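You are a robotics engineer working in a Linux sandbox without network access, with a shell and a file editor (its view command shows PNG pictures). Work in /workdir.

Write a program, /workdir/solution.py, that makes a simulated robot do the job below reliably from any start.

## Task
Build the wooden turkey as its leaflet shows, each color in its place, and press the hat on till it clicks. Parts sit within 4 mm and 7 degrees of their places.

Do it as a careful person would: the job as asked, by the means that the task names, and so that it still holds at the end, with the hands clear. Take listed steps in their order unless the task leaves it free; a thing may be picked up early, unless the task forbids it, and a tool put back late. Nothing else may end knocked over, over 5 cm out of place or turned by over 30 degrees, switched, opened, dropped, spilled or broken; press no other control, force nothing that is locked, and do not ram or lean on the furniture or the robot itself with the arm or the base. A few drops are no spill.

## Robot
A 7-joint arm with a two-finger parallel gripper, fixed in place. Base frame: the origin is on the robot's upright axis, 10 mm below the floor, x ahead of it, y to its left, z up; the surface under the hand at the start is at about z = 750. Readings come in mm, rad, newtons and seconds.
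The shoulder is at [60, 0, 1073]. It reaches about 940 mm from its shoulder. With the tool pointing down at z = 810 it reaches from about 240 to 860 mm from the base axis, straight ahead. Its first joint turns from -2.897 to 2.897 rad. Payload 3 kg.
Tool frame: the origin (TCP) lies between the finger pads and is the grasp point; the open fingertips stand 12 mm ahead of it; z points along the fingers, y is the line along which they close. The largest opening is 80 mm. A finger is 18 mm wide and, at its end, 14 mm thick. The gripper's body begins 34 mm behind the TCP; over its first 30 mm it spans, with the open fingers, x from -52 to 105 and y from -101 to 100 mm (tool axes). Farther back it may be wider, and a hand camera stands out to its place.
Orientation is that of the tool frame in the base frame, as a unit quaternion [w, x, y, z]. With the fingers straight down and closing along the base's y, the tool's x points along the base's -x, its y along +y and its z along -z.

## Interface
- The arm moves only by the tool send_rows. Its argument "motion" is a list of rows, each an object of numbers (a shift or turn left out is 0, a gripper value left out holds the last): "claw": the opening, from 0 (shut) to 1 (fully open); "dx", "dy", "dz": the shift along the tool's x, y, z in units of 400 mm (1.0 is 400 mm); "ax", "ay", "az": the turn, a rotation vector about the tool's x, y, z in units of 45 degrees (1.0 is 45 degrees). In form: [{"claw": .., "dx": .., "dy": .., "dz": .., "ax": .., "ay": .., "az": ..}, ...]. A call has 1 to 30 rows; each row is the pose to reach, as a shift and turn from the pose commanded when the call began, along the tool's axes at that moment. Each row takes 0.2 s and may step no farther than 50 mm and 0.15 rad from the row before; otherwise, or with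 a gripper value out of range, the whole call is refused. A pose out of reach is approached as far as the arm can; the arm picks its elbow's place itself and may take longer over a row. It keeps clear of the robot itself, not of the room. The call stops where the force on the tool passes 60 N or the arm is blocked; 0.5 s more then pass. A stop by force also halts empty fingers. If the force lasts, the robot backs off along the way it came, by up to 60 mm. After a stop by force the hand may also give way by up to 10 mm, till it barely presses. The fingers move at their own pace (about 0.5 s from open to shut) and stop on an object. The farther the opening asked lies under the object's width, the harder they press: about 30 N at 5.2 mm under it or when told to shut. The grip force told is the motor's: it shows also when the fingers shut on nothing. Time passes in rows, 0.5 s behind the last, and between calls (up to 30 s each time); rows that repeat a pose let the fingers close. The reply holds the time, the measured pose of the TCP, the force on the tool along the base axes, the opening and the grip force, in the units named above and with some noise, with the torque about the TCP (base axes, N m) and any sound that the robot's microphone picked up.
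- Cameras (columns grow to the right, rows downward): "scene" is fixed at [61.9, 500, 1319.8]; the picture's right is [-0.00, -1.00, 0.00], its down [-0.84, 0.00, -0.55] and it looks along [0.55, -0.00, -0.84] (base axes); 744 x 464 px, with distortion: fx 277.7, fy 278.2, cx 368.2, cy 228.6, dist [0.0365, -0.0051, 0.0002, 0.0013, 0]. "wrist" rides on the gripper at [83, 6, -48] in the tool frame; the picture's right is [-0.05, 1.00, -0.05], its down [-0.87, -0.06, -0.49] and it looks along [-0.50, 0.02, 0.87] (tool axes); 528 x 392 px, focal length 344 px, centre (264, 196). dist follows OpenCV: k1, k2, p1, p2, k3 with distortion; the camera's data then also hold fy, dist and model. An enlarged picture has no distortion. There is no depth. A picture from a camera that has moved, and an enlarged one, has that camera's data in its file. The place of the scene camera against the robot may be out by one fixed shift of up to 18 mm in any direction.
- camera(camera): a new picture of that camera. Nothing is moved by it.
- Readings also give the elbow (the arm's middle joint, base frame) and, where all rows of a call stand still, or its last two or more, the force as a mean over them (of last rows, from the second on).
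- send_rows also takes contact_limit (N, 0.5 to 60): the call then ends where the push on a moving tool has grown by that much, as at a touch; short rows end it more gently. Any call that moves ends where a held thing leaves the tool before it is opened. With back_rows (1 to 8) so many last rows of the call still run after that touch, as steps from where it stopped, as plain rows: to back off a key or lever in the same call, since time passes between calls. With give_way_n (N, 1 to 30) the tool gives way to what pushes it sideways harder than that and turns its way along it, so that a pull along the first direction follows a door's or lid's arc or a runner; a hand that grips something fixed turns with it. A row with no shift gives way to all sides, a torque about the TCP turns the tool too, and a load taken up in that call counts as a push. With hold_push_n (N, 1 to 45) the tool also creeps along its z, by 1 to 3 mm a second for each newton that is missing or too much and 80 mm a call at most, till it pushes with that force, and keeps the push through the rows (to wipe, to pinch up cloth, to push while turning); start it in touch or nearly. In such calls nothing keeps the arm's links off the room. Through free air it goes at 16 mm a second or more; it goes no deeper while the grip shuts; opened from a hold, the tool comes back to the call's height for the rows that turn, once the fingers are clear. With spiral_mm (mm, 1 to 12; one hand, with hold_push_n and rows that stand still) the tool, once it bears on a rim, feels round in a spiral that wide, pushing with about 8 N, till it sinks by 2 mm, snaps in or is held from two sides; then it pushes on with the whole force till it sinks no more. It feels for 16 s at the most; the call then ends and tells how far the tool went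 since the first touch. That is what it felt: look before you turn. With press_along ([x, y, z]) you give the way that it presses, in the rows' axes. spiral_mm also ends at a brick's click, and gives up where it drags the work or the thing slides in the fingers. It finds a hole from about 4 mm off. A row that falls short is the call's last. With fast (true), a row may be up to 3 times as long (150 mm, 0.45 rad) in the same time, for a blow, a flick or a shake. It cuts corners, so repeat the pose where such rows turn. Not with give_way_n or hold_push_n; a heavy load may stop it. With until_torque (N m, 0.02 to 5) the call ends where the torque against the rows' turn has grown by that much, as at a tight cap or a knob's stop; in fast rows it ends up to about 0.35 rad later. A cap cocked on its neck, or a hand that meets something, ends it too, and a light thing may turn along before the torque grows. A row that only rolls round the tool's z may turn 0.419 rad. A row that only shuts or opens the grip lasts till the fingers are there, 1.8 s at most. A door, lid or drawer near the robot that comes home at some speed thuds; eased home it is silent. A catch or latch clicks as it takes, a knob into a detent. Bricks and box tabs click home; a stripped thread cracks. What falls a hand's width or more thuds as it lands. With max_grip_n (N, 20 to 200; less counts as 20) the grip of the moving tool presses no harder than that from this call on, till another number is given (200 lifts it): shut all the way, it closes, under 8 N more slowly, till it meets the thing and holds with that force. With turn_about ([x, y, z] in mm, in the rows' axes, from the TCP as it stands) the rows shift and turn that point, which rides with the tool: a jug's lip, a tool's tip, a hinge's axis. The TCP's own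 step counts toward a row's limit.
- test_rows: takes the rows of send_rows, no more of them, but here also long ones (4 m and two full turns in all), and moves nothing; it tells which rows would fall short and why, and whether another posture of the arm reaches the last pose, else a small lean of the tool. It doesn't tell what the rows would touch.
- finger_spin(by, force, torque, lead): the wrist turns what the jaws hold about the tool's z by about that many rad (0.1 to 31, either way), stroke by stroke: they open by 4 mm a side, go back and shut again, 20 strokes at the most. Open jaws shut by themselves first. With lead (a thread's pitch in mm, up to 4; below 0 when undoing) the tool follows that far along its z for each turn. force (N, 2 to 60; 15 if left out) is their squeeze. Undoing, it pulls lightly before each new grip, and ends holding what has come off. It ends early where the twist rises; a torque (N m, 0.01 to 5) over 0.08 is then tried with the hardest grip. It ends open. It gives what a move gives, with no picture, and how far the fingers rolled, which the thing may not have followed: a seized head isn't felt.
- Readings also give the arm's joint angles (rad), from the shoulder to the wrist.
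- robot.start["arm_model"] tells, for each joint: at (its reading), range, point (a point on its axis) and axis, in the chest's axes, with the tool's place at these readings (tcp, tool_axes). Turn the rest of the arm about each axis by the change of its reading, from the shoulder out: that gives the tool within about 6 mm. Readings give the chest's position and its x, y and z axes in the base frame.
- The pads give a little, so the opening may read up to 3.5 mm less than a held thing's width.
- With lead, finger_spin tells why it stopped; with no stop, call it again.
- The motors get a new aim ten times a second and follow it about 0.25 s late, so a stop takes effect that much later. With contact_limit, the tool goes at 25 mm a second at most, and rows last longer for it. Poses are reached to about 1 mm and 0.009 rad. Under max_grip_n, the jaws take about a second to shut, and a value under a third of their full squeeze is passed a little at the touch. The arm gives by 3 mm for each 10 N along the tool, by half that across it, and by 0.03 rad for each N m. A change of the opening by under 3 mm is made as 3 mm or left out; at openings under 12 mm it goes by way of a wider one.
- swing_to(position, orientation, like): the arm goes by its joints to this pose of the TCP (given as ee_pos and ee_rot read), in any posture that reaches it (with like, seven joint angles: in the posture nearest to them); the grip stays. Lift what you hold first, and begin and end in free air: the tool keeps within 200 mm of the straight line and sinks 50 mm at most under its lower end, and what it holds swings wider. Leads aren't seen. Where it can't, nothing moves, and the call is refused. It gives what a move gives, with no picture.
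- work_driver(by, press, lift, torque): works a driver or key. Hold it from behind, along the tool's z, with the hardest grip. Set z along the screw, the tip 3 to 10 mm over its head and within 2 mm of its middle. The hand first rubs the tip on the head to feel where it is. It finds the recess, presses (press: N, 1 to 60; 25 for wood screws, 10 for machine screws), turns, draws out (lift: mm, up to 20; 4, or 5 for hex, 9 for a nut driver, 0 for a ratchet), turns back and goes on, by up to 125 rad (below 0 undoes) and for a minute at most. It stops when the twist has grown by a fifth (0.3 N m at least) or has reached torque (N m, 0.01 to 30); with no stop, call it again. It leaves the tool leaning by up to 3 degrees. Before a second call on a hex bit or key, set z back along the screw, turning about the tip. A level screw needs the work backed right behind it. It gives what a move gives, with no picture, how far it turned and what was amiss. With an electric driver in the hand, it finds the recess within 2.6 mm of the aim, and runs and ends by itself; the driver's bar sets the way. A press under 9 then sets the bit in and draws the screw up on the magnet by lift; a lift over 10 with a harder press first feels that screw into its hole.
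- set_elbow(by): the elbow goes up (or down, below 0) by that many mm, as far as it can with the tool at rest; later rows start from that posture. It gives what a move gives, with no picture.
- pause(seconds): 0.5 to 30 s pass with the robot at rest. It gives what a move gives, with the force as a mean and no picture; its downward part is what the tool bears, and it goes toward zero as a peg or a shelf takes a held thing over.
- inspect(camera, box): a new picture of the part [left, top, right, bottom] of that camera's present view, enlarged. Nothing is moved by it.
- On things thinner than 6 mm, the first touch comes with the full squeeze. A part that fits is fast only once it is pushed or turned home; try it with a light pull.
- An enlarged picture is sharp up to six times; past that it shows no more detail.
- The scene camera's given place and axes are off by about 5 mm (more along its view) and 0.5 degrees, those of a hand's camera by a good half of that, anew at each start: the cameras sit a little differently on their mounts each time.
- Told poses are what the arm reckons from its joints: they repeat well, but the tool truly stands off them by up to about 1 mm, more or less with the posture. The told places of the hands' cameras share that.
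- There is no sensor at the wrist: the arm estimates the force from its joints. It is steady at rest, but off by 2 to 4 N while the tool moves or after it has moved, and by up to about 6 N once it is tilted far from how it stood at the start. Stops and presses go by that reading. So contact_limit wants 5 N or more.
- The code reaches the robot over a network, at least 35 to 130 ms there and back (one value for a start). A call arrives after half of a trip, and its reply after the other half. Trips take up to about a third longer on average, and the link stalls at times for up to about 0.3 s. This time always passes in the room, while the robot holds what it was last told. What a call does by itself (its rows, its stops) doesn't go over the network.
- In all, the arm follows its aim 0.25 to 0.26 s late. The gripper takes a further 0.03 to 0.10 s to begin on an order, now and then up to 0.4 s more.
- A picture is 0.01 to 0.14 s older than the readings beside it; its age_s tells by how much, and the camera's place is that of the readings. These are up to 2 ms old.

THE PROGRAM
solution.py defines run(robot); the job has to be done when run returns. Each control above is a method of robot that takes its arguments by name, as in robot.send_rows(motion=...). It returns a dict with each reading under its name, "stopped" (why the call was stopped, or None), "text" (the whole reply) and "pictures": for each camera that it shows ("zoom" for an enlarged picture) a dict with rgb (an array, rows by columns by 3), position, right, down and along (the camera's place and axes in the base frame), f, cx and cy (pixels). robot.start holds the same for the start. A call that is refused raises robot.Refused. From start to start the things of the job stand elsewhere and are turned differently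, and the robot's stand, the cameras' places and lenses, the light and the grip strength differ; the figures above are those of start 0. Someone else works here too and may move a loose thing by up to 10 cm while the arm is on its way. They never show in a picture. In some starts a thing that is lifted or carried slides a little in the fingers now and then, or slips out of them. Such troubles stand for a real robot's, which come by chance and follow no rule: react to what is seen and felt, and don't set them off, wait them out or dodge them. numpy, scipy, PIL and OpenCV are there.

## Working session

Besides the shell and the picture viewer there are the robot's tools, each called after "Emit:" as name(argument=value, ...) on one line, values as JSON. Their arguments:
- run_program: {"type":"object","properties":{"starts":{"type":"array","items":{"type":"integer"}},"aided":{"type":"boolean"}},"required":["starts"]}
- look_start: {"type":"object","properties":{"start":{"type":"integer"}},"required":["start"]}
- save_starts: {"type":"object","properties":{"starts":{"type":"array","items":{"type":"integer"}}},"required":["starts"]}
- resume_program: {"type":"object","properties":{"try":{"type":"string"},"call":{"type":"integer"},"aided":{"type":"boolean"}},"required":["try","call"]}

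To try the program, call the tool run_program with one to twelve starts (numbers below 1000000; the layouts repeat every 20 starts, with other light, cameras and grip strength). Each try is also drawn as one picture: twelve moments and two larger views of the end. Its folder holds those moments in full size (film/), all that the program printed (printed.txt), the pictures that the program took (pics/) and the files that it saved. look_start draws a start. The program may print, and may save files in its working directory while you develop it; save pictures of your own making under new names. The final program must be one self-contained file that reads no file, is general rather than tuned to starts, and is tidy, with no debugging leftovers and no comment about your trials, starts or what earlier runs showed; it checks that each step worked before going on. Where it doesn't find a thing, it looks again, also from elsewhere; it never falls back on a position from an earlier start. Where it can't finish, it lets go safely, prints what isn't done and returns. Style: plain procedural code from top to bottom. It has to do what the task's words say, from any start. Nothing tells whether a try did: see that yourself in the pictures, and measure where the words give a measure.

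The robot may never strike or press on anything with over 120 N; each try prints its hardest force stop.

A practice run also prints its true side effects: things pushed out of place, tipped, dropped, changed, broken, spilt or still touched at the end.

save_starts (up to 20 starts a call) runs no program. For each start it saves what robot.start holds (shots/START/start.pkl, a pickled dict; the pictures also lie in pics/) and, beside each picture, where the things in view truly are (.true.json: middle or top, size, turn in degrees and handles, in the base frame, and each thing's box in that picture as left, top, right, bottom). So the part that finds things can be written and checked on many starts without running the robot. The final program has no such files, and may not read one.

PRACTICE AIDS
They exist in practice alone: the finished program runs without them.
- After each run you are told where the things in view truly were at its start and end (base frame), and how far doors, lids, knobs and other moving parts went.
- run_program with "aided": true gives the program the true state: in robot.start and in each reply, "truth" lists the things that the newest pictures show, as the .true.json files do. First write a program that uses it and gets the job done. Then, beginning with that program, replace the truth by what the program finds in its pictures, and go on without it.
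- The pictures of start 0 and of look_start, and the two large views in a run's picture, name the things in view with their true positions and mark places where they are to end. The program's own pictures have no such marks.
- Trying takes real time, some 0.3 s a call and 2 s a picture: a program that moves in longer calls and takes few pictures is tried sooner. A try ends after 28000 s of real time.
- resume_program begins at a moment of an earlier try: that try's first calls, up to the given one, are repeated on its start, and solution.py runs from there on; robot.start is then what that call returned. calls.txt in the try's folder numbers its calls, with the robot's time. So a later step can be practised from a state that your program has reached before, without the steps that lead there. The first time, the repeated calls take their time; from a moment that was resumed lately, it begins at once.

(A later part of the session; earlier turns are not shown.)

```bash
cd /workdir; cat dev/src/4_find.py
```

```text
# ---------------------------------------------------------------- finding things

KEYS = {  # a point well inside the main colour of each kind
    "large": (0, 0, 85), "small": (0, 0, 62), "wing": (0, 0, 50), "head": (0, 0, 60), "hat": (0, 0, 12),
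    "pumpkin": (0, 0, 14), "body": (0, 21, 70), "rack": (0, 0, RACK_TOP),
    "leaflet": apply(PAGE, (*TOP_VIEW, 0)),
}
LARGE_THINGS = {  # the tone and width of the patch round that point, how many such are tried, and how far round each
    "rack": ("rack", 260, 4, 100), "body": ("walnut", 130, 6, 66), "leaflet": ("walnut", 85, 12, 52),
}
GRID = np.dstack([*np.meshgrid(np.arange(-500, 1050, 4.0), np.arange(-1050, 1050, 4.0)), np.zeros((525, 388))])


def key_of(thing):
    return apply(thing["pose"], np.multiply(KEYS[thing["kind"]], scale_of(thing["kind"])))


def ways_to_rest(kind):
    """The ways in which a kind of thing stands or lies, the likeliest first: for each, its turns."""
    def spun(tip, span, step, rolls=(0,)):
        return [turn(z=a) @ turn(x=tip) @ turn(z=roll) for a in range(0, span, step) for roll in rolls]

    if kind in BLADES:
        return [spun(0, 180, 15), spun(90, 360, 10), spun(79, 360, 10, (90,)), spun(58, 360, 15), spun(30, 360, 20)]
    return {"head": [spun(83, 360, 12, (-60, 60)), spun(0, 360, 30)], "body": [spun(0, 360, 6)],
            "hat": [spun(0, 1, 1), spun(112, 360, 15), spun(180, 1, 1)], "leaflet": [spun(0, 360, 3)],
            "pumpkin": [spun(0, 1, 1), spun(72, 360, 15), spun(115, 360, 20)], "rack": [spun(0, 180, 3)]}[kind]


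def resting(kind, turned, spot):
    """The pose in which a turned thing rests on the ground with its key point over a spot."""
    key = key_of({"kind": kind, "pose": turned})
    floor = ground(spot) if kind in KIT else W["table"]
    return shift(*(spot - key)[:2], floor - apply(turned, shape(kind)["corners"])[:, 2].min()) @ turned


def in_sight(picture, points, covers=()):
    """Which points lie in a picture, and clear of the fingers and of the main pieces of some things."""
    clear = np.ones(picture["rgb"].shape[:2], np.float32)
    solid = [apply(pose, FINGER) for pose in picture["fingers"]]
    solid += [apply(thing["pose"], shape(thing["kind"])["pieces"][0][1]) for thing in (*covers, *picture["load"])]
    for corners in solid:
        cv2.fillConvexPoly(clear, cv2.convexHull(project(picture, corners).astype(np.int32)), 0)
    pixels = project(picture, points)
    return in_frame(picture, pixels) & (sample(clear, pixels) > 0.99)


def likely_spots(pictures, tone, height, size, count):
    """Where the pictures agree on a patch of a tone, about that large and that high over the table."""
    points = GRID + (0, 0, W["table"] + height)
    total, views = 0, 1
    for picture in pictures:
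        seen = in_sight(picture, points, of_kind("leaflet", "body", *KIT))
        image = tone_map(picture, tone, picture["f"] / 400)
        total, views = total + seen * sample(image, project(picture, points)), views + seen
    votes = (total / views).astype(np.float32)
    votes = cv2.GaussianBlur(votes, (0, 0), size / 16) - 0.8 * cv2.GaussianBlur(votes, (0, 0), size / 4)
    peaks = (votes == cv2.dilate(votes, np.ones((11, 11)))) & (votes > 0.04)
    return points[peaks][np.argsort(-votes[peaks])[:count]]


def best_views(pictures, spot, count=5):
    seeing = [picture for picture in pictures if in_sight(picture, spot[None])[0]]
    return sorted(seeing, key=lambda picture: -pixels_per_mm(picture, spot))[:count]


def neighbours(thing, pose):
    """What may hide a thing that has some pose, with what rides on it."""
    spot, before = middle_of(dict(thing, pose=pose)), thing["pose"]
    thing["pose"] = pose
    found = [dict(other) for other in known_things(thing, W["held"]) if other["kind"] not in ("rack", "leaflet")
             and np.linalg.norm(middle_of(other) - spot) < 130 + shape(other["kind"])["radius"]]
    thing["pose"] = before
    known_things()
    return found


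def settle(thing, pose, pictures):
    """Fits a thing from a rough pose. Returns how well the pictures bear it out, and the pose."""
    others, trials, fits = neighbours(thing, pose), [(1, pose, (6, 6, W["table doubt"], 0.1, 0.1, 4))], []
    if thing["kind"] in KIT:
        trials = [(1, pose, (4, 4, 2, 2, 2, 8) if lean(pose) < 10 else (4, 4, 4, 8, 8, 8))]
    if thing["kind"] in ("hat", "pumpkin"):  # it may be propped on the edge of a rack
        trials.append((0.93, pose, (5, 5, 5, 15, 15, 15)))
    if thing["kind"] in BLADES and abs(pose[2, 1]) > 0.95:
        flat = resting(thing["kind"], turn(z=heading(pose[:, 2]) + 90) @ turn(x=90), key_of(dict(thing, pose=pose)))
        trials = [(0.93, *trials[0][1:]), (1, flat, (4, 4, 0.5, 0.1, 0.1, 8))]
    for weight, pose, spread in trials:
        pose, share = refine(dict(thing, pose=pose), pictures, spread, others, reaches=(6, 4, 3, 2))
        contrast = search(thing, pictures, [pose], others=others)[0][0]
        fits.append((weight * np.sqrt(share * max(contrast, 0)), pose))
    return max(fits, key=lambda fit: fit[0])


def sightings(thing, pictures, turns):
    """Yields (merit, pose) for the spots where a thing may rest in one of some turns."""
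    kind = thing["kind"]
    size = 1.3 * shape(kind)["radius"] if lean(turns[0]) else 26
    tone, size, count, reach = LARGE_THINGS.get(kind, (name_of(thing), size, 16, 9 + size / 7))
    height = key_of(dict(thing, pose=resting(kind, turns[0], np.zeros(3))))[2] - W["table"] + 5
    for spot in likely_spots(pictures, tone, height, size, count):
        facing = [turned for turned in turns if kind != "leaflet" or angle_between(turned[:2, 1], spot[:2]) < 60]
        poses = [resting(kind, turned, spot) for turned in facing]
        views, others = best_views(pictures, spot), neighbours(thing, poses[0]) if kind != "body" else ()
        rough = search(thing, views[:3], poses, reach, 2.2 + reach / 20, 2.3 + reach / 20)[:5]
        if kind == "rack":  # no one picture shows all of it
            views = best_views(pictures, key_of(dict(thing, pose=rough[0][1])), 10)
            poses = [pose @ shift(0, y, 0) for _, pose in rough[:3] for y in range(-80, 81, 20)]
            rough = search(thing, views, poses, 10, 4, 4)[:4]
        if kind == "body":  # its drum looks much the same from behind
            poses = [shift(0, 0, z * W["table doubt"]) @ resting(kind, turn(z=a) @ pose, key_of(dict(thing, pose=pose)))
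                     for _, pose in rough[:3] for a in (-4, 0, 4, 176, 180, 184) for z in (-2, 0, 2)]
            rough = search(thing, views, poses, 24, 3, 2.5)[:5]
        rough = search(thing, views, [pose for _, pose in rough], 6, 2, 2.5, others)[:2]
        if rough[0][0] > 0.06:
            yield max((settle(thing, pose, views) for _, pose in rough), key=lambda fit: fit[0])


def is_taken(thing, pose):
    """Whether something else is known to be where a thing would be."""
    key, cloud = key_of(dict(thing, pose=pose)), cloud_of(dict(thing, pose=pose))
    for other in known_things(thing):
        pieces = [piece[1:] for piece in shape(other["kind"])["pieces"]][:1 if other["kind"] == "body" else None]
        if other["kind"] in (*KIT, "leaflet", "body", thing["kind"]):
            if gap_to(pieces, apply(inverse(other["pose"]), key)[None]) < 2:
                return True
        if other["kind"] in KIT and thing["kind"] in KIT:
            if np.mean(cKDTree(cloud_of(other)).query(cloud, distance_upper_bound=5)[0] < 5) > 0.35:
                return True
    return False


def was_missed(thing, pose):
    """Whether a thing was once thought to be about there, and a closer look didn't bear that out."""
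    return any(np.linalg.norm(key_of(dict(thing, pose=pose)) - spot) < 30 for spot in thing.get("missed at", ()))


def find(thing, pictures):
    """Looks for a thing all over some pictures, and notes its pose, or None."""
    best, thing["pose"], thing["base"] = (0.6 if thing["kind"] == "leaflet" else 0.3, None), None, None
    fits = ((merit * weight, pose) for turns, weight in zip(ways_to_rest(thing["kind"]), (1, 0.9, 0.8, 0.8, 0.8))
            for merit, pose in sightings(thing, pictures, turns))
    for merit, pose in fits:
        merit *= 0.75 if was_missed(thing, pose) else 1
        if merit > best[0] and not is_taken(thing, pose):
            best = merit, pose
        if best[0] > 0.66:
            break
    thing["merit"], thing["pose"] = best
    return thing["pose"] is not None


def confirmed_pose(thing, pictures):
    """The pose of a thing that is still about where it was, or None."""
    merit, pose = settle(thing, thing["pose"], best_views(pictures, middle_of(thing)))
    return pose if merit > 0.45 else None


def learn_tones(pictures):
    """Finds what neutral grey and the table look like in this light."""
    tones = np.vstack([tone_of(cv2.resize(p["rgb"][:290], None, fx=0.2, fy=0.2, interpolation=cv2.INTER_AREA))
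                       .reshape(-1, 3) for p in pictures])
    warmth = tones[:, 0] + tones[:, 1]
    low, high = np.percentile(warmth, (2, 12))
    W["neutral"] = np.median(tones[(warmth >= low) & (warmth <= high)], axis=0)
    W["table tone"] = np.median(tones, axis=0)
    W["neutral"][2] = W["table tone"][2] - 0.2
    if of_kind("rack"):
        W["neutral"] = tone_of(colour_at(pictures, rack_points(np.linspace(-0.9, 0.9, 9), RACK_TOP)))
        W["table tone"] = tone_of(colour_at(pictures, rack_points((-1.12, 1.12), 0)))
    for picture in pictures:
        picture["maps"].clear()


def find_parts(pictures):
    """Finds the parts and learns their tones, which helps with those that were not seen well."""
    for part in W["parts"]:
        find(part, pictures)
    for part in sorted(of_kind(*KIT), key=lambda part: part["merit"]):
        spot, usual = key_of(part), np.array(TONES[part["colour"]])
        if part["merit"] > 0.4:
            tone = tone_of(colour_at(best_views(pictures, spot), spot + box((-2, 2), (-2, 2), (-2, 2)))) - W["neutral"]
            leeway = np.array((0.25, 0.25, 0)) * np.hypot(*usual[:2])
            W["tones"][name_of(part)] = np.clip(tone, usual - leeway, usual + leeway)
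    for picture in pictures:
        picture["maps"].clear()
    for part in W["parts"]:
        if part["merit"] < 0.55:
            find(part, pictures)


def rack_points(across, height):
    points = box(across, np.linspace(-0.9, 0.9, 9), (1,)) * (*RACK, height) * W["scale"]
    return np.vstack([apply(rack["pose"], points) for rack in of_kind("rack")])


def colour_at(pictures, points):
    colours = [sample(cv2.blur(p["rgb"], (3, 3)), project(p, points))[in_sight(p, points)] for p in pictures]
    return np.median(np.vstack(colours), axis=0)


def find_clutter(pictures):
    """Fences the hand into the area that is seen to be open, since walls may stand beyond it, and
    takes every wide patch of the table that is neither bare nor known for an obstacle."""
    bearings, ranges = np.meshgrid(np.radians(np.arange(-150, 150, 0.5)), np.arange(300, 1100, 6.0))
    points = np.dstack([ranges * np.cos(bearings), ranges * np.sin(bearings), np.full(ranges.shape, W["table"])])
    bare = views = 0
    for picture in pictures:
        tones = tone_of(sample(cv2.blur(picture["rgb"], (5, 5)), project(picture, points)))
        seen = in_sight(picture, points, of_kind("leaflet", "body", *KIT))
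        bare = bare + seen * (np.linalg.norm((tones - W["table tone"])[..., :2], axis=-1) < 0.065)
        views = views + seen
    free = (bare > 0.3 * views) | (ground(points) > W["table"])
    known = cKDTree(np.vstack([cloud_of(thing)[:, :2] for thing in known_things()]))
    free |= known.query(points[..., :2], distance_upper_bound=9)[0] < 9
    free = cv2.morphologyEx(free.astype(np.uint8), cv2.MORPH_OPEN, np.ones((3, 3)))
    _, labels, sizes, _ = cv2.connectedComponentsWithStats(free)
    table = points[labels == 1 + sizes[1:, cv2.CC_STAT_AREA].argmax()]
    W["fence"] = ConvexHull(np.vstack([table, lathe(((480, 0),))])[:, :2]).equations
    blocked = (free == 0) & (np.cumsum(free, axis=0) > 8)
    for rack in of_kind("rack"):  # what shows in front of a rack is the floor
        local = apply(inverse(rack["pose"]), points)
        blocked &= (local[..., 1] > -0.7 * RACK[1]) | (np.abs(local[..., 0]) > RACK[0] + 150)
    blocked = cv2.morphologyEx(blocked.astype(np.uint8), cv2.MORPH_OPEN, np.ones((7, 7)))
    rim = blocked > cv2.erode(blocked, np.ones((3, 3)))
    top = points[::2, ::2][blocked[::2, ::2] > 0] + (0, 0, 100)
    W["clutter"] = np.vstack([top] + [points[rim] + (0, 0, z) for z in range(10, 101, 10)])


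def ring(bearings, radius, slant, away, height=0):
    return [view_pose(apply(turn(z=a), (radius, 0, W["table"] + height)), a, slant, away) for a in bearings]


def survey(robot, offset=0):
    """Pictures of the whole work area, from a near arc and a far one."""
    middle = W["bearing"] + offset
    return look_from(robot, ring(middle + np.arange(-48, 49, 16), 560, 30, 450)
                     + ring(middle - np.arange(-39, 40, 13), 730, 22, 420))


def find_body_and_leaflet(robot):
    pictures, first = [], W["bearing"]
    for bearings in ((-25, 0, 25), (40, 12, -12, -40), (-60, 60)):
        pictures += look_from(robot, ring(first + np.array(bearings), 600, 36, 480))
        learn_tones(pictures)
        if find(W["body"], pictures):
            place = W["body"]["pose"][:2, 3]
            W["bearing"] = heading(place)
            pictures += look_from(robot, ring(W["bearing"] + np.array((12, -12)), np.linalg.norm(place) + 190, 48, 470, 90))
            if find(W["leaflet"], pictures) and find(W["body"], pictures):
                return pictures
    raise RuntimeError("the turkey's body and the leaflet were not both found")


def measure_body(robot):
    """Looks at the body from all round, to learn its pose, the kit's size and the camera's seat."""
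    body = W["body"]
    centre, bearing = key_of(body), W["bearing"]
    views = [view_pose(centre + apply(turn(z=bearing), (0, aside, 0)), bearing + swing, slant, away)
             for swing, slant, away, aside in ((-80, 35, 260, 0), (0, 38, 380, 150), (0, 25, 450, 0),
                                               (0, 25, 190, 0), (0, 38, 380, -150), (80, 35, 260, 0), (170, 20, 230, 0))]
    pictures = look_from(robot, views, ball(centre, 68, 12))
    rough, trials = (body["pose"], W["mount"], W["scale"]), []
    for half_turn in (0, 180):
        body["pose"] = shift(centre) @ turn(z=half_turn) @ shift(-centre) @ rough[0]
        W.update(mount=rough[1], scale=rough[2], shapes={})
        trials.append((calibrate(body, pictures), body["pose"], W["mount"], W["scale"]))
    share, body["pose"], mount, scale = max(trials, key=lambda trial: trial[0])
    W.update({"mount": mount, "scale": scale, "shapes": {}, "table": body["pose"][2, 3], "table doubt": 0.3})
    if share < 0.6:
        raise RuntimeError("what was taken for the body doesn't fit its shape")
    for peg, (x, y) in zip(W["pegs"], PEGS):
        peg.update(base=body, within=sized(shift(x, y, PLATE_TOP)))


def find_racks(pictures):
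    W["things"] = [thing for thing in W["things"] if thing["kind"] not in ("rack", "holder")]
    for _ in LAST_HOLDER:
        find(new_thing("rack"), pictures)
    for rack in of_kind("rack"):
        place = rack["pose"][:3, 3]
        if rack["pose"][:2, 1] @ place[:2] < 0:
            rack["pose"] = rack["pose"] @ turn(z=180)
        on_left = heading(place) > W["bearing"]
        for x, y in (*HOLDERS, LAST_HOLDER[int(on_left)]):
            new_thing("holder", None, rack, sized(shift(x, y, RACK_TOP)))
    learn_tones(pictures)


def read_leaflet(robot):
    """The colours of the feathers and pumpkins, from left to right, as the view from above shows them."""
    spots = {"large": [box((x - 2, x, x + 2), (67.1,), (0,)) for x in (50.9, 74.7, 98.6, 120.9, 144.8)],
             "small": [box((x - 2, x, x + 2), (54.7,), (0,)) for x in (70, 90.7, 108.2, 130.5)],
             "pumpkin": [((x - 4.8, 22.4, 0), (x, 17.7, 0), (x + 4.8, 22.4, 0)) for x in (60.8, 139.7)]}
    leaflet, readings = W["leaflet"], []
    panel = apply(leaflet["pose"] @ PAGE, box((-60, 60), (-38, 38), (0,)) + (*TOP_VIEW, 0))
    for aside, slant in ((-15, 32), (15, 32), (0, 42), (-30, 25), (30, 25)):
        view = view_pose(panel.mean(0), heading(leaflet["pose"][:, 1]) + aside, slant, 340)
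        for picture in look_from(robot, [view], panel):
            pose = search(leaflet, [picture], [leaflet["pose"]], 10, 1.5, 1.5)[0][1]
            pose, share = refine(dict(leaflet, pose=pose), [picture], (4, 4, 2, 0.5, 0.5, 3), frame=shift(panel.mean(0)))
            reading = {}
            for kind, places in spots.items():
                tones = [tone_of(colour_at([picture], apply(pose @ PAGE, place))) - W["neutral"] for place in places]
                reading[kind] = min(itertools.permutations(KIT[kind]), key=lambda order: sum(
                    np.linalg.norm((tone - TONES[name])[:2]) ** 2 for tone, name in zip(tones, order)))
            if share > 0.5:
                if reading in readings:
                    return reading
                readings.append(reading)
    raise RuntimeError("the leaflet could not be read")


def wake(robot):
    """Takes down what the robot tells of itself at the start."""
    start = robot.start
    W.clear()
    W.update({"held": None, "retreat": None, "clicked": False, "unsure": False, "misses": 0, "failed": [],
              "scene gain": np.ones(3)})
    note(start)
    W["bearing"] = np.clip(heading(W["tool"][:3, 3]), -50, 50)
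    W["chest"] = shift(start["chest position"])
    W["chest"][:3, :3] = np.transpose(start["chest axes"])
    W["arm"] = {key: np.array(start["arm_model"][key], float) for key in ("at", "range", "point", "axis")}
    W["arm"].update(tool=inverse(W["chest"]) @ W["tool"], range=W["arm"]["range"] + (0.14, -0.14))
    W["arm"]["range"][2], W["arm"]["range"][3, 0] = (-1.1, 1.1), 0.68  # the elbow stays up and a little bent
    W["lenses"] = {name: picture_from(start["pictures"][name], name == "scene") for name in ("wrist", "scene")}
    W["camera"] = inverse(W["tool"]) @ W["lenses"]["wrist"]["told"]
    camera = np.vstack([apply(W["camera"], CAMERA_CASE), box((30,), (-8, 8), (-80, -100))])
    W["hand"] = [(corners, faces_of(corners)) for corners in (*HAND_PIECES, camera)]
    W["finger"] = [(corners, faces_of(corners)) for corners in FINGER_PIECES]


def take_stock(robot):
    """Finds the body, the leaflet, the racks and the parts. Returns what the leaflet asks for."""
    W.update({"things": [], "shapes": {}, "tones": {}, "scale": 0.96, "mount": np.eye(4), "table": 745.0,
              "table doubt": 8, "clutter": np.zeros((1, 3)), "fence": np.array([[0, 0, -99]])})
    W["body"], W["leaflet"] = new_thing("body"), new_thing("leaflet")
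    W["pegs"] = [new_thing("peg") for _ in PEGS]
    W["parts"] = [new_thing(kind, colour) for kind, colours in KIT.items() for colour in colours]
    first_pictures = find_body_and_leaflet(robot)
    measure_body(robot)
    pictures = survey(robot)
    find_racks(pictures)
    if confirmed_pose(W["body"], pictures) is None or not find(W["leaflet"], first_pictures):
        raise RuntimeError("the body or the leaflet is not where it was")
    find_parts(pictures)
    find_clutter(pictures)
    grey, W["scene gain"] = rack_points(np.linspace(-0.8, 0.8, 9), RACK_TOP), np.ones(3)
    W["scene gain"] = colour_at(pictures, grey) / colour_at([look(robot, camera="scene")], grey)
    return read_leaflet(robot)
```

```bash
cd /workdir; cat dev/src/5_plan.py
```

```text
# ---------------------------------------------------------------- choosing grasps

HOVER = 60.0  # how far from a grasp or a place the hand pauses
ABOVE = 50.0  # from how much higher it comes down to there with a part
NEAR = 32.0  # how far over its seat a part is lined up
EASY = 7.0  # for a move that costs less, no detour is looked for
ENOUGH = 8  # with so many grasps to choose from, a place is within easy reach
SLACK = 8.0  # how much wider than a part the fingers open
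LUMPS = {"head": BALL, "pumpkin": 13.5}  # how high up these are round


def grasp_shapes(kind):
    """Ways to hold a kind of part, but for turns about its own axis: (cost, tool's pose in the part)."""
    def hold(height, turned, back):
        return shift(0, 0, height * W["scale"]) @ turned @ shift(0, 0, back) @ turn(y=180)

    if kind in BLADES:
        tip, widest = BLADES[kind][-1][1], max(BLADES[kind])[1]
        by_faces = [(cost + (a / 50) ** 2, hold(tip - 18, turn(y=a), back))
                    for a in range(-45, 46, 15) for cost, back in ((0, -7), (0.5, 5), (1, 14), (1.5, 18))]
        by_faces += [(4, hold(widest - 5, turn(y=a * side), back))
                     for a in range(45, 140, 15) for side in (-1, 1) for back in (7, 16)]
        slants = (0, -11, 11, -22, 22) if kind == "wing" else (0, -7, 7)  # with more, the part turns in the grip
        by_edges = [(1 + abs(a) / 60, hold(widest - abs(a) / 9, turn(y=a) @ turn(x=b) @ turn(z=90), 3))
                    for a in slants for b in np.linspace(-88, 88, 17)]
        by_tab = [(8, hold(13, turn(x=b * side) @ turn(z=90), back))
                  for b, back in ((70, 3), (90, 3), (90, 10), (110, 3)) for side in (-1, 1)]
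        return by_faces + by_edges + by_tab
    if kind == "head":
        by_neck = [(cost, hold(height, turn(y=a * side), 5)) for cost, height in ((0, 41), (1, 32), (2, 12))
                   for a in (55, 62, 70, 90) for side in (-1, 1)]
        return by_neck + [(cost, hold(BALL, turn(y=a), back)) for cost, back in ((0.5, 4), (1.5, 7.5))
                          for a in range(-90, 91, 10)]
    if kind == "hat":
        by_crown = [(abs(a) / 20, shift(0, 0, apply(turn(y=a), FINGER_PIECES[0])[:, 2].max()) @ hold(4.5, turn(y=a), 0))
                    for a in range(-90, 91, 15)]
        return by_crown + [(3, hold(1.5, turn(y=a), 3)) for a in range(135, 226, 15)]
    by_stem = [(6.5, hold(31, turn(y=a), 8.3 + a ** 2 / 170)) for a in (-16, -8, 0, 8, 16)]  # a poor hold
    return [(0, hold(13.5, turn(y=a), 4)) for a in (*range(-180, 180, 15), -26, -22, 34, 38)] + by_stem


def squared(part):
    """A part's pose as it will be between the fingers, which set right a slight lean."""
    pose = part["pose"]
    return shift(pose[:3, 3]) @ turn(z=heading(pose[:, 0])) if lean(pose) < 5 else pose


def sway(part):
    """How much wider the fingers have to open for a part's lean."""
    return 2 * max(0, np.linalg.norm(corners_of(part) - corners_of(dict(part, pose=squared(part))), axis=1).max() - 1)


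def tool_on(part, grasp):
    """The tool's pose for a grasp, lifted where the fingertips would meet the ground."""
    tool = squared(part) @ grasp
    half = min(20, np.abs(apply(inverse(grasp), shape(part["kind"])["corners"])[:, 1]).max())
    tips = apply(tool, box((-9, 9), (-half - 18, -half, half, half + 18), (12,)))
    return shift(0, 0, np.clip((ground(tips) + 0.8 - tips[:, 2]).max(), 0, 12)) @ tool


def grasps(part):
    """The grasps that a part offers where it is: (cost, shape, tool's pose in the part, width), cheap first."""
    kind, pose, cloud = part["kind"], squared(part), shape(part["kind"])["cloud"]
    rolls, found = (0, 180), []
    if kind not in BLADES:
        rolls = range(0, 360, 20) if lean(pose) < 15 else heading(pose[2]) + np.array((0, 180, -16, 16, 164, 196))
    shapes = [(cost, turn(z=roll) @ grasp) for cost, grasp in grasp_shapes(kind) for roll in rolls]
    if kind in LUMPS and lean(pose) >= 15:  # at a pinch, a round part is taken from any side
        centre = inverse(pose) @ shift(apply(pose, (0, 0, LUMPS[kind] * W["scale"])))
        shapes += [(9, centre @ turn(z=a) @ turn(y=180 - slant) @ shift(0, 0, -5))
                   for a in range(0, 360, 20) for slant in (-60, -40, -20, 0, 25)]
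    for cost, grasp in shapes:
        if (pose @ grasp)[2, 2] > -0.25:
            continue
        tool = tool_on(part, grasp)
        local, lift = apply(inverse(tool) @ pose, cloud), distance(tool, pose @ grasp)
        if kind in LUMPS and lift > 5:
            continue
        if kind in BLADES:  # off the ground, a slanted hand would hold it by the fingers' corners only
            cost += lift * max(0, 165 - lean(tool)) / 20
        cost += 4 * sum(np.abs((tool - failed) * (30, 30, 30, 1)).max() < 12 for failed in W["failed"])
        between = local[(np.abs(local[:, 0]) < 9.5) & (np.abs(local[:, 2] - 2) < 9), 1]
        lopsided = (between.min() + between.max()) / 2 if len(between) > 3 else np.inf
        if abs(lopsided) < 3 and gap_to(W["hand"], local) > 3:
            grasp = grasp @ shift(0, lopsided, 0)
            found.append((cost + lopsided ** 2 / 4, grasp, inverse(pose) @ tool_on(part, grasp), np.ptp(between)))
    return sorted(found, key=lambda entry: entry[0])


def way_out(pose):
    """The way in which a part leaves a place: along its axis, or straight up where it lies."""
    return pose[:3, 2] if lean(pose) < 66 else np.array([0.0, 0.0, 1.0])


def ways_clear(part, pose, out, around):
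    """Shifts that take a part so far out of a place that it can be lifted straight up: a long one and the least."""
    cloud = cloud_of(dict(part, pose=pose))[::2, None] + np.outer(range(0, 130, 10), (0, 0, 1))
    length = NEAR
    while out[2] < 0.99 and length < 95 and around.query(cloud + out * length, distance_upper_bound=9)[0].min() < 9:
        length += 7
    return [out * far for far in sorted({max(length, HOVER), length}, reverse=True)]


def stop_cost(tool, opening, ways, around, known):
    """How good a pose is for taking or leaving a part. Returns a cost, the joints and the way out."""
    label = np.round(np.r_[tool[:3].ravel() * 20, opening / 4, ways[0]]).astype(int).tobytes()
    if label in known:
        return known[label]
    known[label] = (np.inf, None, None)
    room = min(hand_room(tool, opening, around), fence_room(tool) - 5)
    joints = posture_for(tool) if room > 1.5 else None
    if joints is None or arm_room(joints, around) < 5:
        return known[label]
    worst = strain(joints)[0]
    for choice in ([tool[:3, 2] * -HOVER], ways):
        for way in choice:
            hover = shift(way) @ tool
            path = [shift(way / 2) @ tool] + [raised(hover, hover[2, 3] + rise) for rise in (0, 25, ABOVE)]
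            gap = min(min(hand_room(pose, opening, around), fence_room(pose) - 14) for pose in path)
            postures = [posture_for(pose, joints) for pose in path[1::2] if gap > 1.5]
            if postures and all(there is not None for there in postures):
                room, worst = min(room, gap), max(worst, *(strain(there)[0] for there in postures))
                break
        else:
            return known[label]
    if way_up(path[-1], postures[-1], W["table"] + 350, around)[1] is not None:
        known[label] = (0.03 * max(0, 11 - room) ** 2 + 0.35 * worst + 1 + tool[2, 2], joints, way)
    return known[label]


def sight_cost(kind, tool, goal, around):
    """How badly the camera sees the lower end of a held part while that is lined up."""
    ray = (tool @ W["camera"] - goal)[:3, 3]
    line = apply(goal, (0, 0, NEAR)) + np.outer(np.linspace(0.1, 0.9, 20), ray)
    end_on = max(0, 30 - angle_between(ray, goal[:3, 2])) * (kind not in LUMPS)
    return (end_on / 8) ** 2 + 1.5 * (around.query(line, distance_upper_bound=10)[0].min() < 10)


def pose_at(base, within):
    return base["pose"] @ within if base else within


def best_move(part, places, around, known, limit=np.inf):
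    """The best way to bring a part to one of some places (cost, base, pose in the base), or None."""
    best, held = None, part is W["held"]
    goals = [pose_at(base, within) for _, base, within in places]
    ways = [ways_clear(part, goal, way_out(goal if place[1] else np.eye(4)), around)
            for goal, place in zip(goals, places)]
    own_ways, slack = ways_clear(part, part["pose"], way_out(squared(part)), around), SLACK + sway(part)
    for cost, grasp, in_part, width in [(0, None, inverse(W["in hand"]), W["opening"] + 1)] if held else grasps(part):
        if cost >= limit:
            break
        take = (0, None, None) if held else stop_cost(squared(part) @ in_part, width + slack, own_ways, around, known)
        for index, (extra, base, within) in enumerate(places):
            tool, total = goals[index] @ in_part, cost + take[0] + extra
            if total < limit and base:
                total += sight_cost(part["kind"], tool, goals[index], around)
            if total < limit:
                leave = stop_cost(tool, width + SLACK, ways[index], around, known)
                if total + leave[0] < limit:
                    limit = total + leave[0]
                    best = {"cost": limit, "part": part, "grasp": grasp, "width": width, "place": index,
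                            "base": base, "within": within, "take": take[1:], "leave": leave[1:]}
    return best


def free_spots(part, count=4):
    """Roomy, flat spots within easy reach."""
    spots = GRID[::5, ::5].reshape(-1, 3)
    spots = spots[np.abs(np.linalg.norm(spots, axis=1) - 570) < 130]
    rims = ground(spots[:, None] + lathe(((45, 0),), 8)) - W["table"]
    spots = spots[(np.abs(rims - RACK_TOP * W["scale"]) < 1).all(1)]
    tall = surroundings(part, *of_kind("rack")).data
    room = cKDTree(tall[:, :2]).query(spots[:, :2])[0]
    chosen = []
    while len(chosen) < count and room.max(initial=0) > 32:
        chosen.append(spots[room.argmax()])
        room[np.linalg.norm(spots - chosen[-1], axis=1) < 110] = 0
    return chosen


def waiting_places(part):
    """Where a part can be left to be taken anew: good places, and failing these, spots where it can lie."""
    kind, pose, spots = part["kind"], part["pose"], free_spots(part)
    if kind in ("hat", "pumpkin"):
        tips = [tip for tip in ((25, 60) if kind == "pumpkin" else (25, 112)) if tip < lean(pose) - 30]
        turns = [(tip / 15, turn(z=a) @ turn(x=tip) @ turn(z=90 - heading(pose[2])))
                 for a in range(0, 360, 40) for tip in tips] + [(25, turn(z=a) @ pose) for a in range(60, 301, 40)]
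        standing = [(3, None, resting(kind, turn(z=a), spot)) for spot in spots for a in range(0, 360, 40)]
        return standing, [(cost, None, resting(kind, turned, spot)) for spot in spots for cost, turned in turns]
    loose = cKDTree(np.vstack([cloud_of(other) for other in of_kind(*KIT) if other is not part] + [W["clutter"]]))
    standing = [(3, holder, turn(z=a)) for holder in of_kind("holder") for a in (0, 180)]
    level = turn(z=-heading(pose[:, 2])) @ pose
    if kind in BLADES:
        level = turn(z=90) @ turn(x=90) @ turn(z=180 * (pose[2, 1] < 0))
        on_top = sized(shift(-0.61 * BLADES[kind][-1][1], 0, HOLDER_HEIGHT + 3)) @ level
        if abs(pose[2, 1]) > 0.9 and middle_of(part)[2] < ground(middle_of(part)) + 12:
            standing += [(4, None, holder["pose"] @ turn(z=a) @ on_top)
                         for holder in of_kind("holder") for a in range(0, 360, 90)]
    lying = [(max(0, abs(a) - 45) / 15, None, resting(kind, turn(z=heading(-spot) + a) @ level, spot))
             for spot in spots for a in range(-135, 181, 45)]
    return [[place for place in places if others.query(cloud_of(dict(part, pose=pose_at(*place[1:]))))[0].min() > 7]
            for places, others in ((standing, loose), (lying if lean(level) > 60 else [], surroundings(part)))]


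def plan_for(part, base, within, direct=False):
    """The next move for a part on its way to its place, or None."""
    step = {"head": 360, "hat": 20, "pumpkin": 20}.get(part["kind"], 180)
    places = [(0, base, within @ turn(z=a)) for a in range(0, 360, step)]
    around, known = surroundings(part), {}
    best = best_move(part, places, around, known)
    if direct or best and best["cost"] < EASY:
        return best
    (standing, lying), weighed = waiting_places(part), set()
    while True:
        detour = best_move(part, standing, around, known, best["cost"] if best else np.inf)
        if not detour or detour["place"] in weighed:
            return detour or best or best_move(part, lying, around, known)
        weighed.add(detour["place"])
        cost, stand, pose = standing[detour["place"]]
        onward = best_move(dict(part, pose=pose_at(stand, pose)), places, around, known)
        standing[detour["place"]] = (max(cost, 1 + onward["cost"]) if onward else np.inf, stand, pose)


def showing_poses():
    """Two poses, turned against each other, in which the fixed camera sees the held part from the side."""
    lens, around, choices = W["lenses"]["scene"], surroundings(W["held"]), []
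    spots = [(middle_of(rack) * share + middle_of(W["body"]) * (1 - share)) * (1, 1, 0) + (0, 0, W["table"] + height)
             for rack in of_kind("rack") for share in (0.1, 0.5, 1) for height in (220, 290)]
    for spot, side, lead in itertools.product(spots, (0, 180), (-25, 0, 25)):
        ray = eye(lens)[:3, 3] - spot
        facing = shift(spot) @ turn(z=heading(ray) + 90) @ turn(x=105 + angle_between(ray, np.array([0, 0, 1])))
        poses = [facing @ turn(y=lead + a) @ turn(z=side) for a in (-35, 35)]
        cost = np.linalg.norm(ray) / 300 + (spot[2] - W["table"]) / 100
        for pose in poses:
            seen = in_frame(lens, project(lens, corners_of(dict(W["held"], pose=pose @ W["in hand"]))), 25).all()
            joints = posture_for(pose) if seen and cost < np.inf else None
            if not is_roomy(joints, around):
                cost = np.inf
                continue
            points = arm_at(joints)[1]
            arm = cKDTree(np.vstack([np.linspace(points[1], points[3], 8), np.linspace(points[3], points[5], 8)]))
            cover = max(0, 170 - arm.query(spot + np.outer(np.linspace(0, 1, 30), ray))[0].min())
            cost += cover / 10 + strain(joints)[0] + np.abs(joints - W["joints"]).max() / 3 + pose[2, 2]
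        choices.append((cost, poses))
    cost, poses = min(choices, key=lambda choice: choice[0])
    return poses if cost < np.inf else []


def fewest_choices(steps):
    """With how many grasps, up to enough, the hardest of the wings and pumpkins can be set in, in its turn."""
    real, counts = W["things"], []
    W["things"] = [thing for thing in real if thing["kind"] not in KIT]
    for kind, colour, base, within in sum(steps, []):
        if kind in ("wing", "pumpkin"):
            around, part = surroundings(), {"kind": kind, "pose": shift(0, 0, 2000)}
            goal = base["pose"] @ within
            ways = ways_clear(part, goal, way_out(goal), around)
            costs = (stop_cost(goal @ grasp, width + SLACK, ways, around, {})[0]
                     for _, grasp, _, width in grasps(part) if grasp[2, 2] < -0.69)
            counts.append(sum(itertools.islice((1 for cost in costs if cost < 4), ENOUGH)))
        new_thing(kind, colour, W["things"][-1] if kind == "hat" else base, within)
    W["things"] = real
    return min(counts)


def on_table(points):
    """Which points lie where there is sure to be table: in or near the span of the large things on it."""
    sides = ConvexHull(np.vstack([corners_of(thing) for thing in of_kind(*LARGE_THINGS)])[:, :2]).equations
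    return (points[..., :2] @ sides[:, :2].T + sides[:, 2]).max(-1) < 45


def take_cost(part, around):
    ways = ways_clear(part, part["pose"], way_out(squared(part)), around)
    return min((cost + stop_cost(squared(part) @ in_part, width + SLACK, ways, around, {})[0]
                for cost, _, in_part, width in grasps(part) if cost < 6), default=np.inf)


def useful_drags(part, around):
    """Level shifts that take a part past nothing and to where it lies more in the open, the best first."""
    cloud, found = cloud_of(part), []
    tall = cKDTree(around.data[around.data[:, 2] > W["table"] + 40, :2])
    least = min(around.query(cloud)[0].min(), 4) - 0.5
    for way in lathe(((1, 0),), 16):
        for length in range(5, 161, 5):
            there = cloud + way * length
            if around.query(there, distance_upper_bound=5)[0].min() < least or (ground(there) > there[:, 2] + 3).any():
                break
            if length % 40 == 0 and on_table(there.mean(0)):
                moved = dict(part, pose=shift(way * length) @ part["pose"])
                room = min(tall.query(middle_of(moved)[:2])[0], 130)
                found.append((min(take_cost(moved, around), 12) - room / 30 + length / 80, way * length))
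    return [way for _, way in sorted(found, key=lambda entry: entry[0])]


def best_drag(part):
    """How to draw a part out under the shut fingers: the tool's pose at the touch and its shift, or None."""
    around, cloud, tools = surroundings(part), cloud_of(part), []
    tips = box((-9, 9), (-15, 15), (12,))
    spots = [middle_of(part) + part["pose"][:3, 2] * share * shape(part["kind"])["radius"]
             for share in ((0.3, 0.7, -0.2, -0.7) if part["kind"] in BLADES else (0.45 * (part["kind"] == "head"),))]
    for slant, spot, angle in itertools.product((0, -25, 25, -45, -60), spots, range(0, 360, 20)):
        tool = turn(z=angle) @ turn(y=180 - slant)
        ends = apply(tool, tips)
        top = cloud[np.linalg.norm((cloud - spot)[:, :2], axis=1) < 10, 2].max()
        tool = shift((*spot[:2], top) - ends[ends[:, 2] < ends[:, 2].min() + 1].mean(0)) @ tool
        if not any(np.allclose(tool, failed, atol=3) for failed in W["failed"]) and hand_room(tool, 0, around) > 4:
            tools.append(tool)
    known, up = {}, [np.array([0, 0, HOVER])]
    for way, tool in itertools.product(useful_drags(part, around), tools):
        if (all(hand_room(shift(way * share) @ tool, 0, around) > 4 for share in np.linspace(1, 0.1, 10))
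                and all(stop_cost(pose, 0, up, around, known)[0] < 5 for pose in (tool, shift(way) @ tool))):
            return tool, way
    return None


def possible_pushes():
    """Ways to push the body along the table by its drum: (length, tool's pose at the touch, way), short first."""
    body, found = W["body"], {}
    around = surroundings(body, *W["pegs"])
    others = [cloud_of(thing) for thing in known_things(body) if not thing["base"]]
    others = cKDTree(np.vstack(others + [W["clutter"]])[:, :2])
    touch = apply(turn(y=55), (0, 0, DRUM_RADIUS)) + (0, 0, DRUM_AXIS)
    for angle, x, y in ((0, -touch[0], 14), (180, touch[0], 14), (90, 0, -21.9), (270, 0, 64.2)):
        frame = body["pose"] @ sized(shift(x, y, touch[2])) @ turn(z=angle)
        for roll, length in itertools.product((0, 180), range(40, 170, 30)):
            tool, way = frame @ shift(-9, 0, 12) @ turn(z=roll) @ turn(y=180), frame[:3, 0]
            plate = (cloud_of(body)[::2, None] + np.outer(range(0, length + 1, 10), way))[..., :2]
            gaps = others.query(plate, distance_upper_bound=20)[0].min(0)
            path = [shift(way * far) @ tool for far in range(-20, length + 1, 20)]
            if (gaps[1:].min() >= min(gaps[0], 14) and on_table(plate).all()
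                    and min(hand_room(pose, 36, around) for pose in path) > 8
                    and all(posture_for(shift(0, 0, z) @ pose) is not None for pose in (path[0], path[-1]) for z in (0, 60))):
                found[length, angle] = (length, tool, way)
    return [found[key] for key in sorted(found)]


def best_push(steps):
    """The shortest push that brings all places on the body within easy reach, or None where none helps."""
    body, pose = W["body"], W["body"]["pose"]
    best = (fewest_choices(steps), None)
    for length, tool, way in possible_pushes() if best[0] < ENOUGH / 2 else ():
        if best[0] < ENOUGH:
            body["pose"] = shift(way * length) @ pose
            best = max(best, (fewest_choices(steps), (length, tool, way)), key=lambda choice: choice[0])
    body["pose"] = pose
    return best[1]


def leaflet_steps(colours):
    """The steps of the leaflet in their order; each lists its places as (kind, colour, base, pose in the base)."""
    steps, head = [], next(part for part in W["parts"] if part["kind"] == "head")
    for kind in ("large", "small", "wing", "head"):
        y, angles = ROWS[kind]
        places = sorted(zip(angles, colours.get(kind, KIT[kind])), key=lambda place: -abs(place[0]))
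        steps.append([(kind, colour, W["body"], sized(slot_frame(y, angle))) for angle, colour in places])
    steps.append([("hat", "black", head, sized(shift(0, 0, HAT_SEAT)))])
    steps.append([("pumpkin", colour, peg, np.eye(4)) for colour, peg in zip(colours["pumpkin"], W["pegs"])])
    return steps
```

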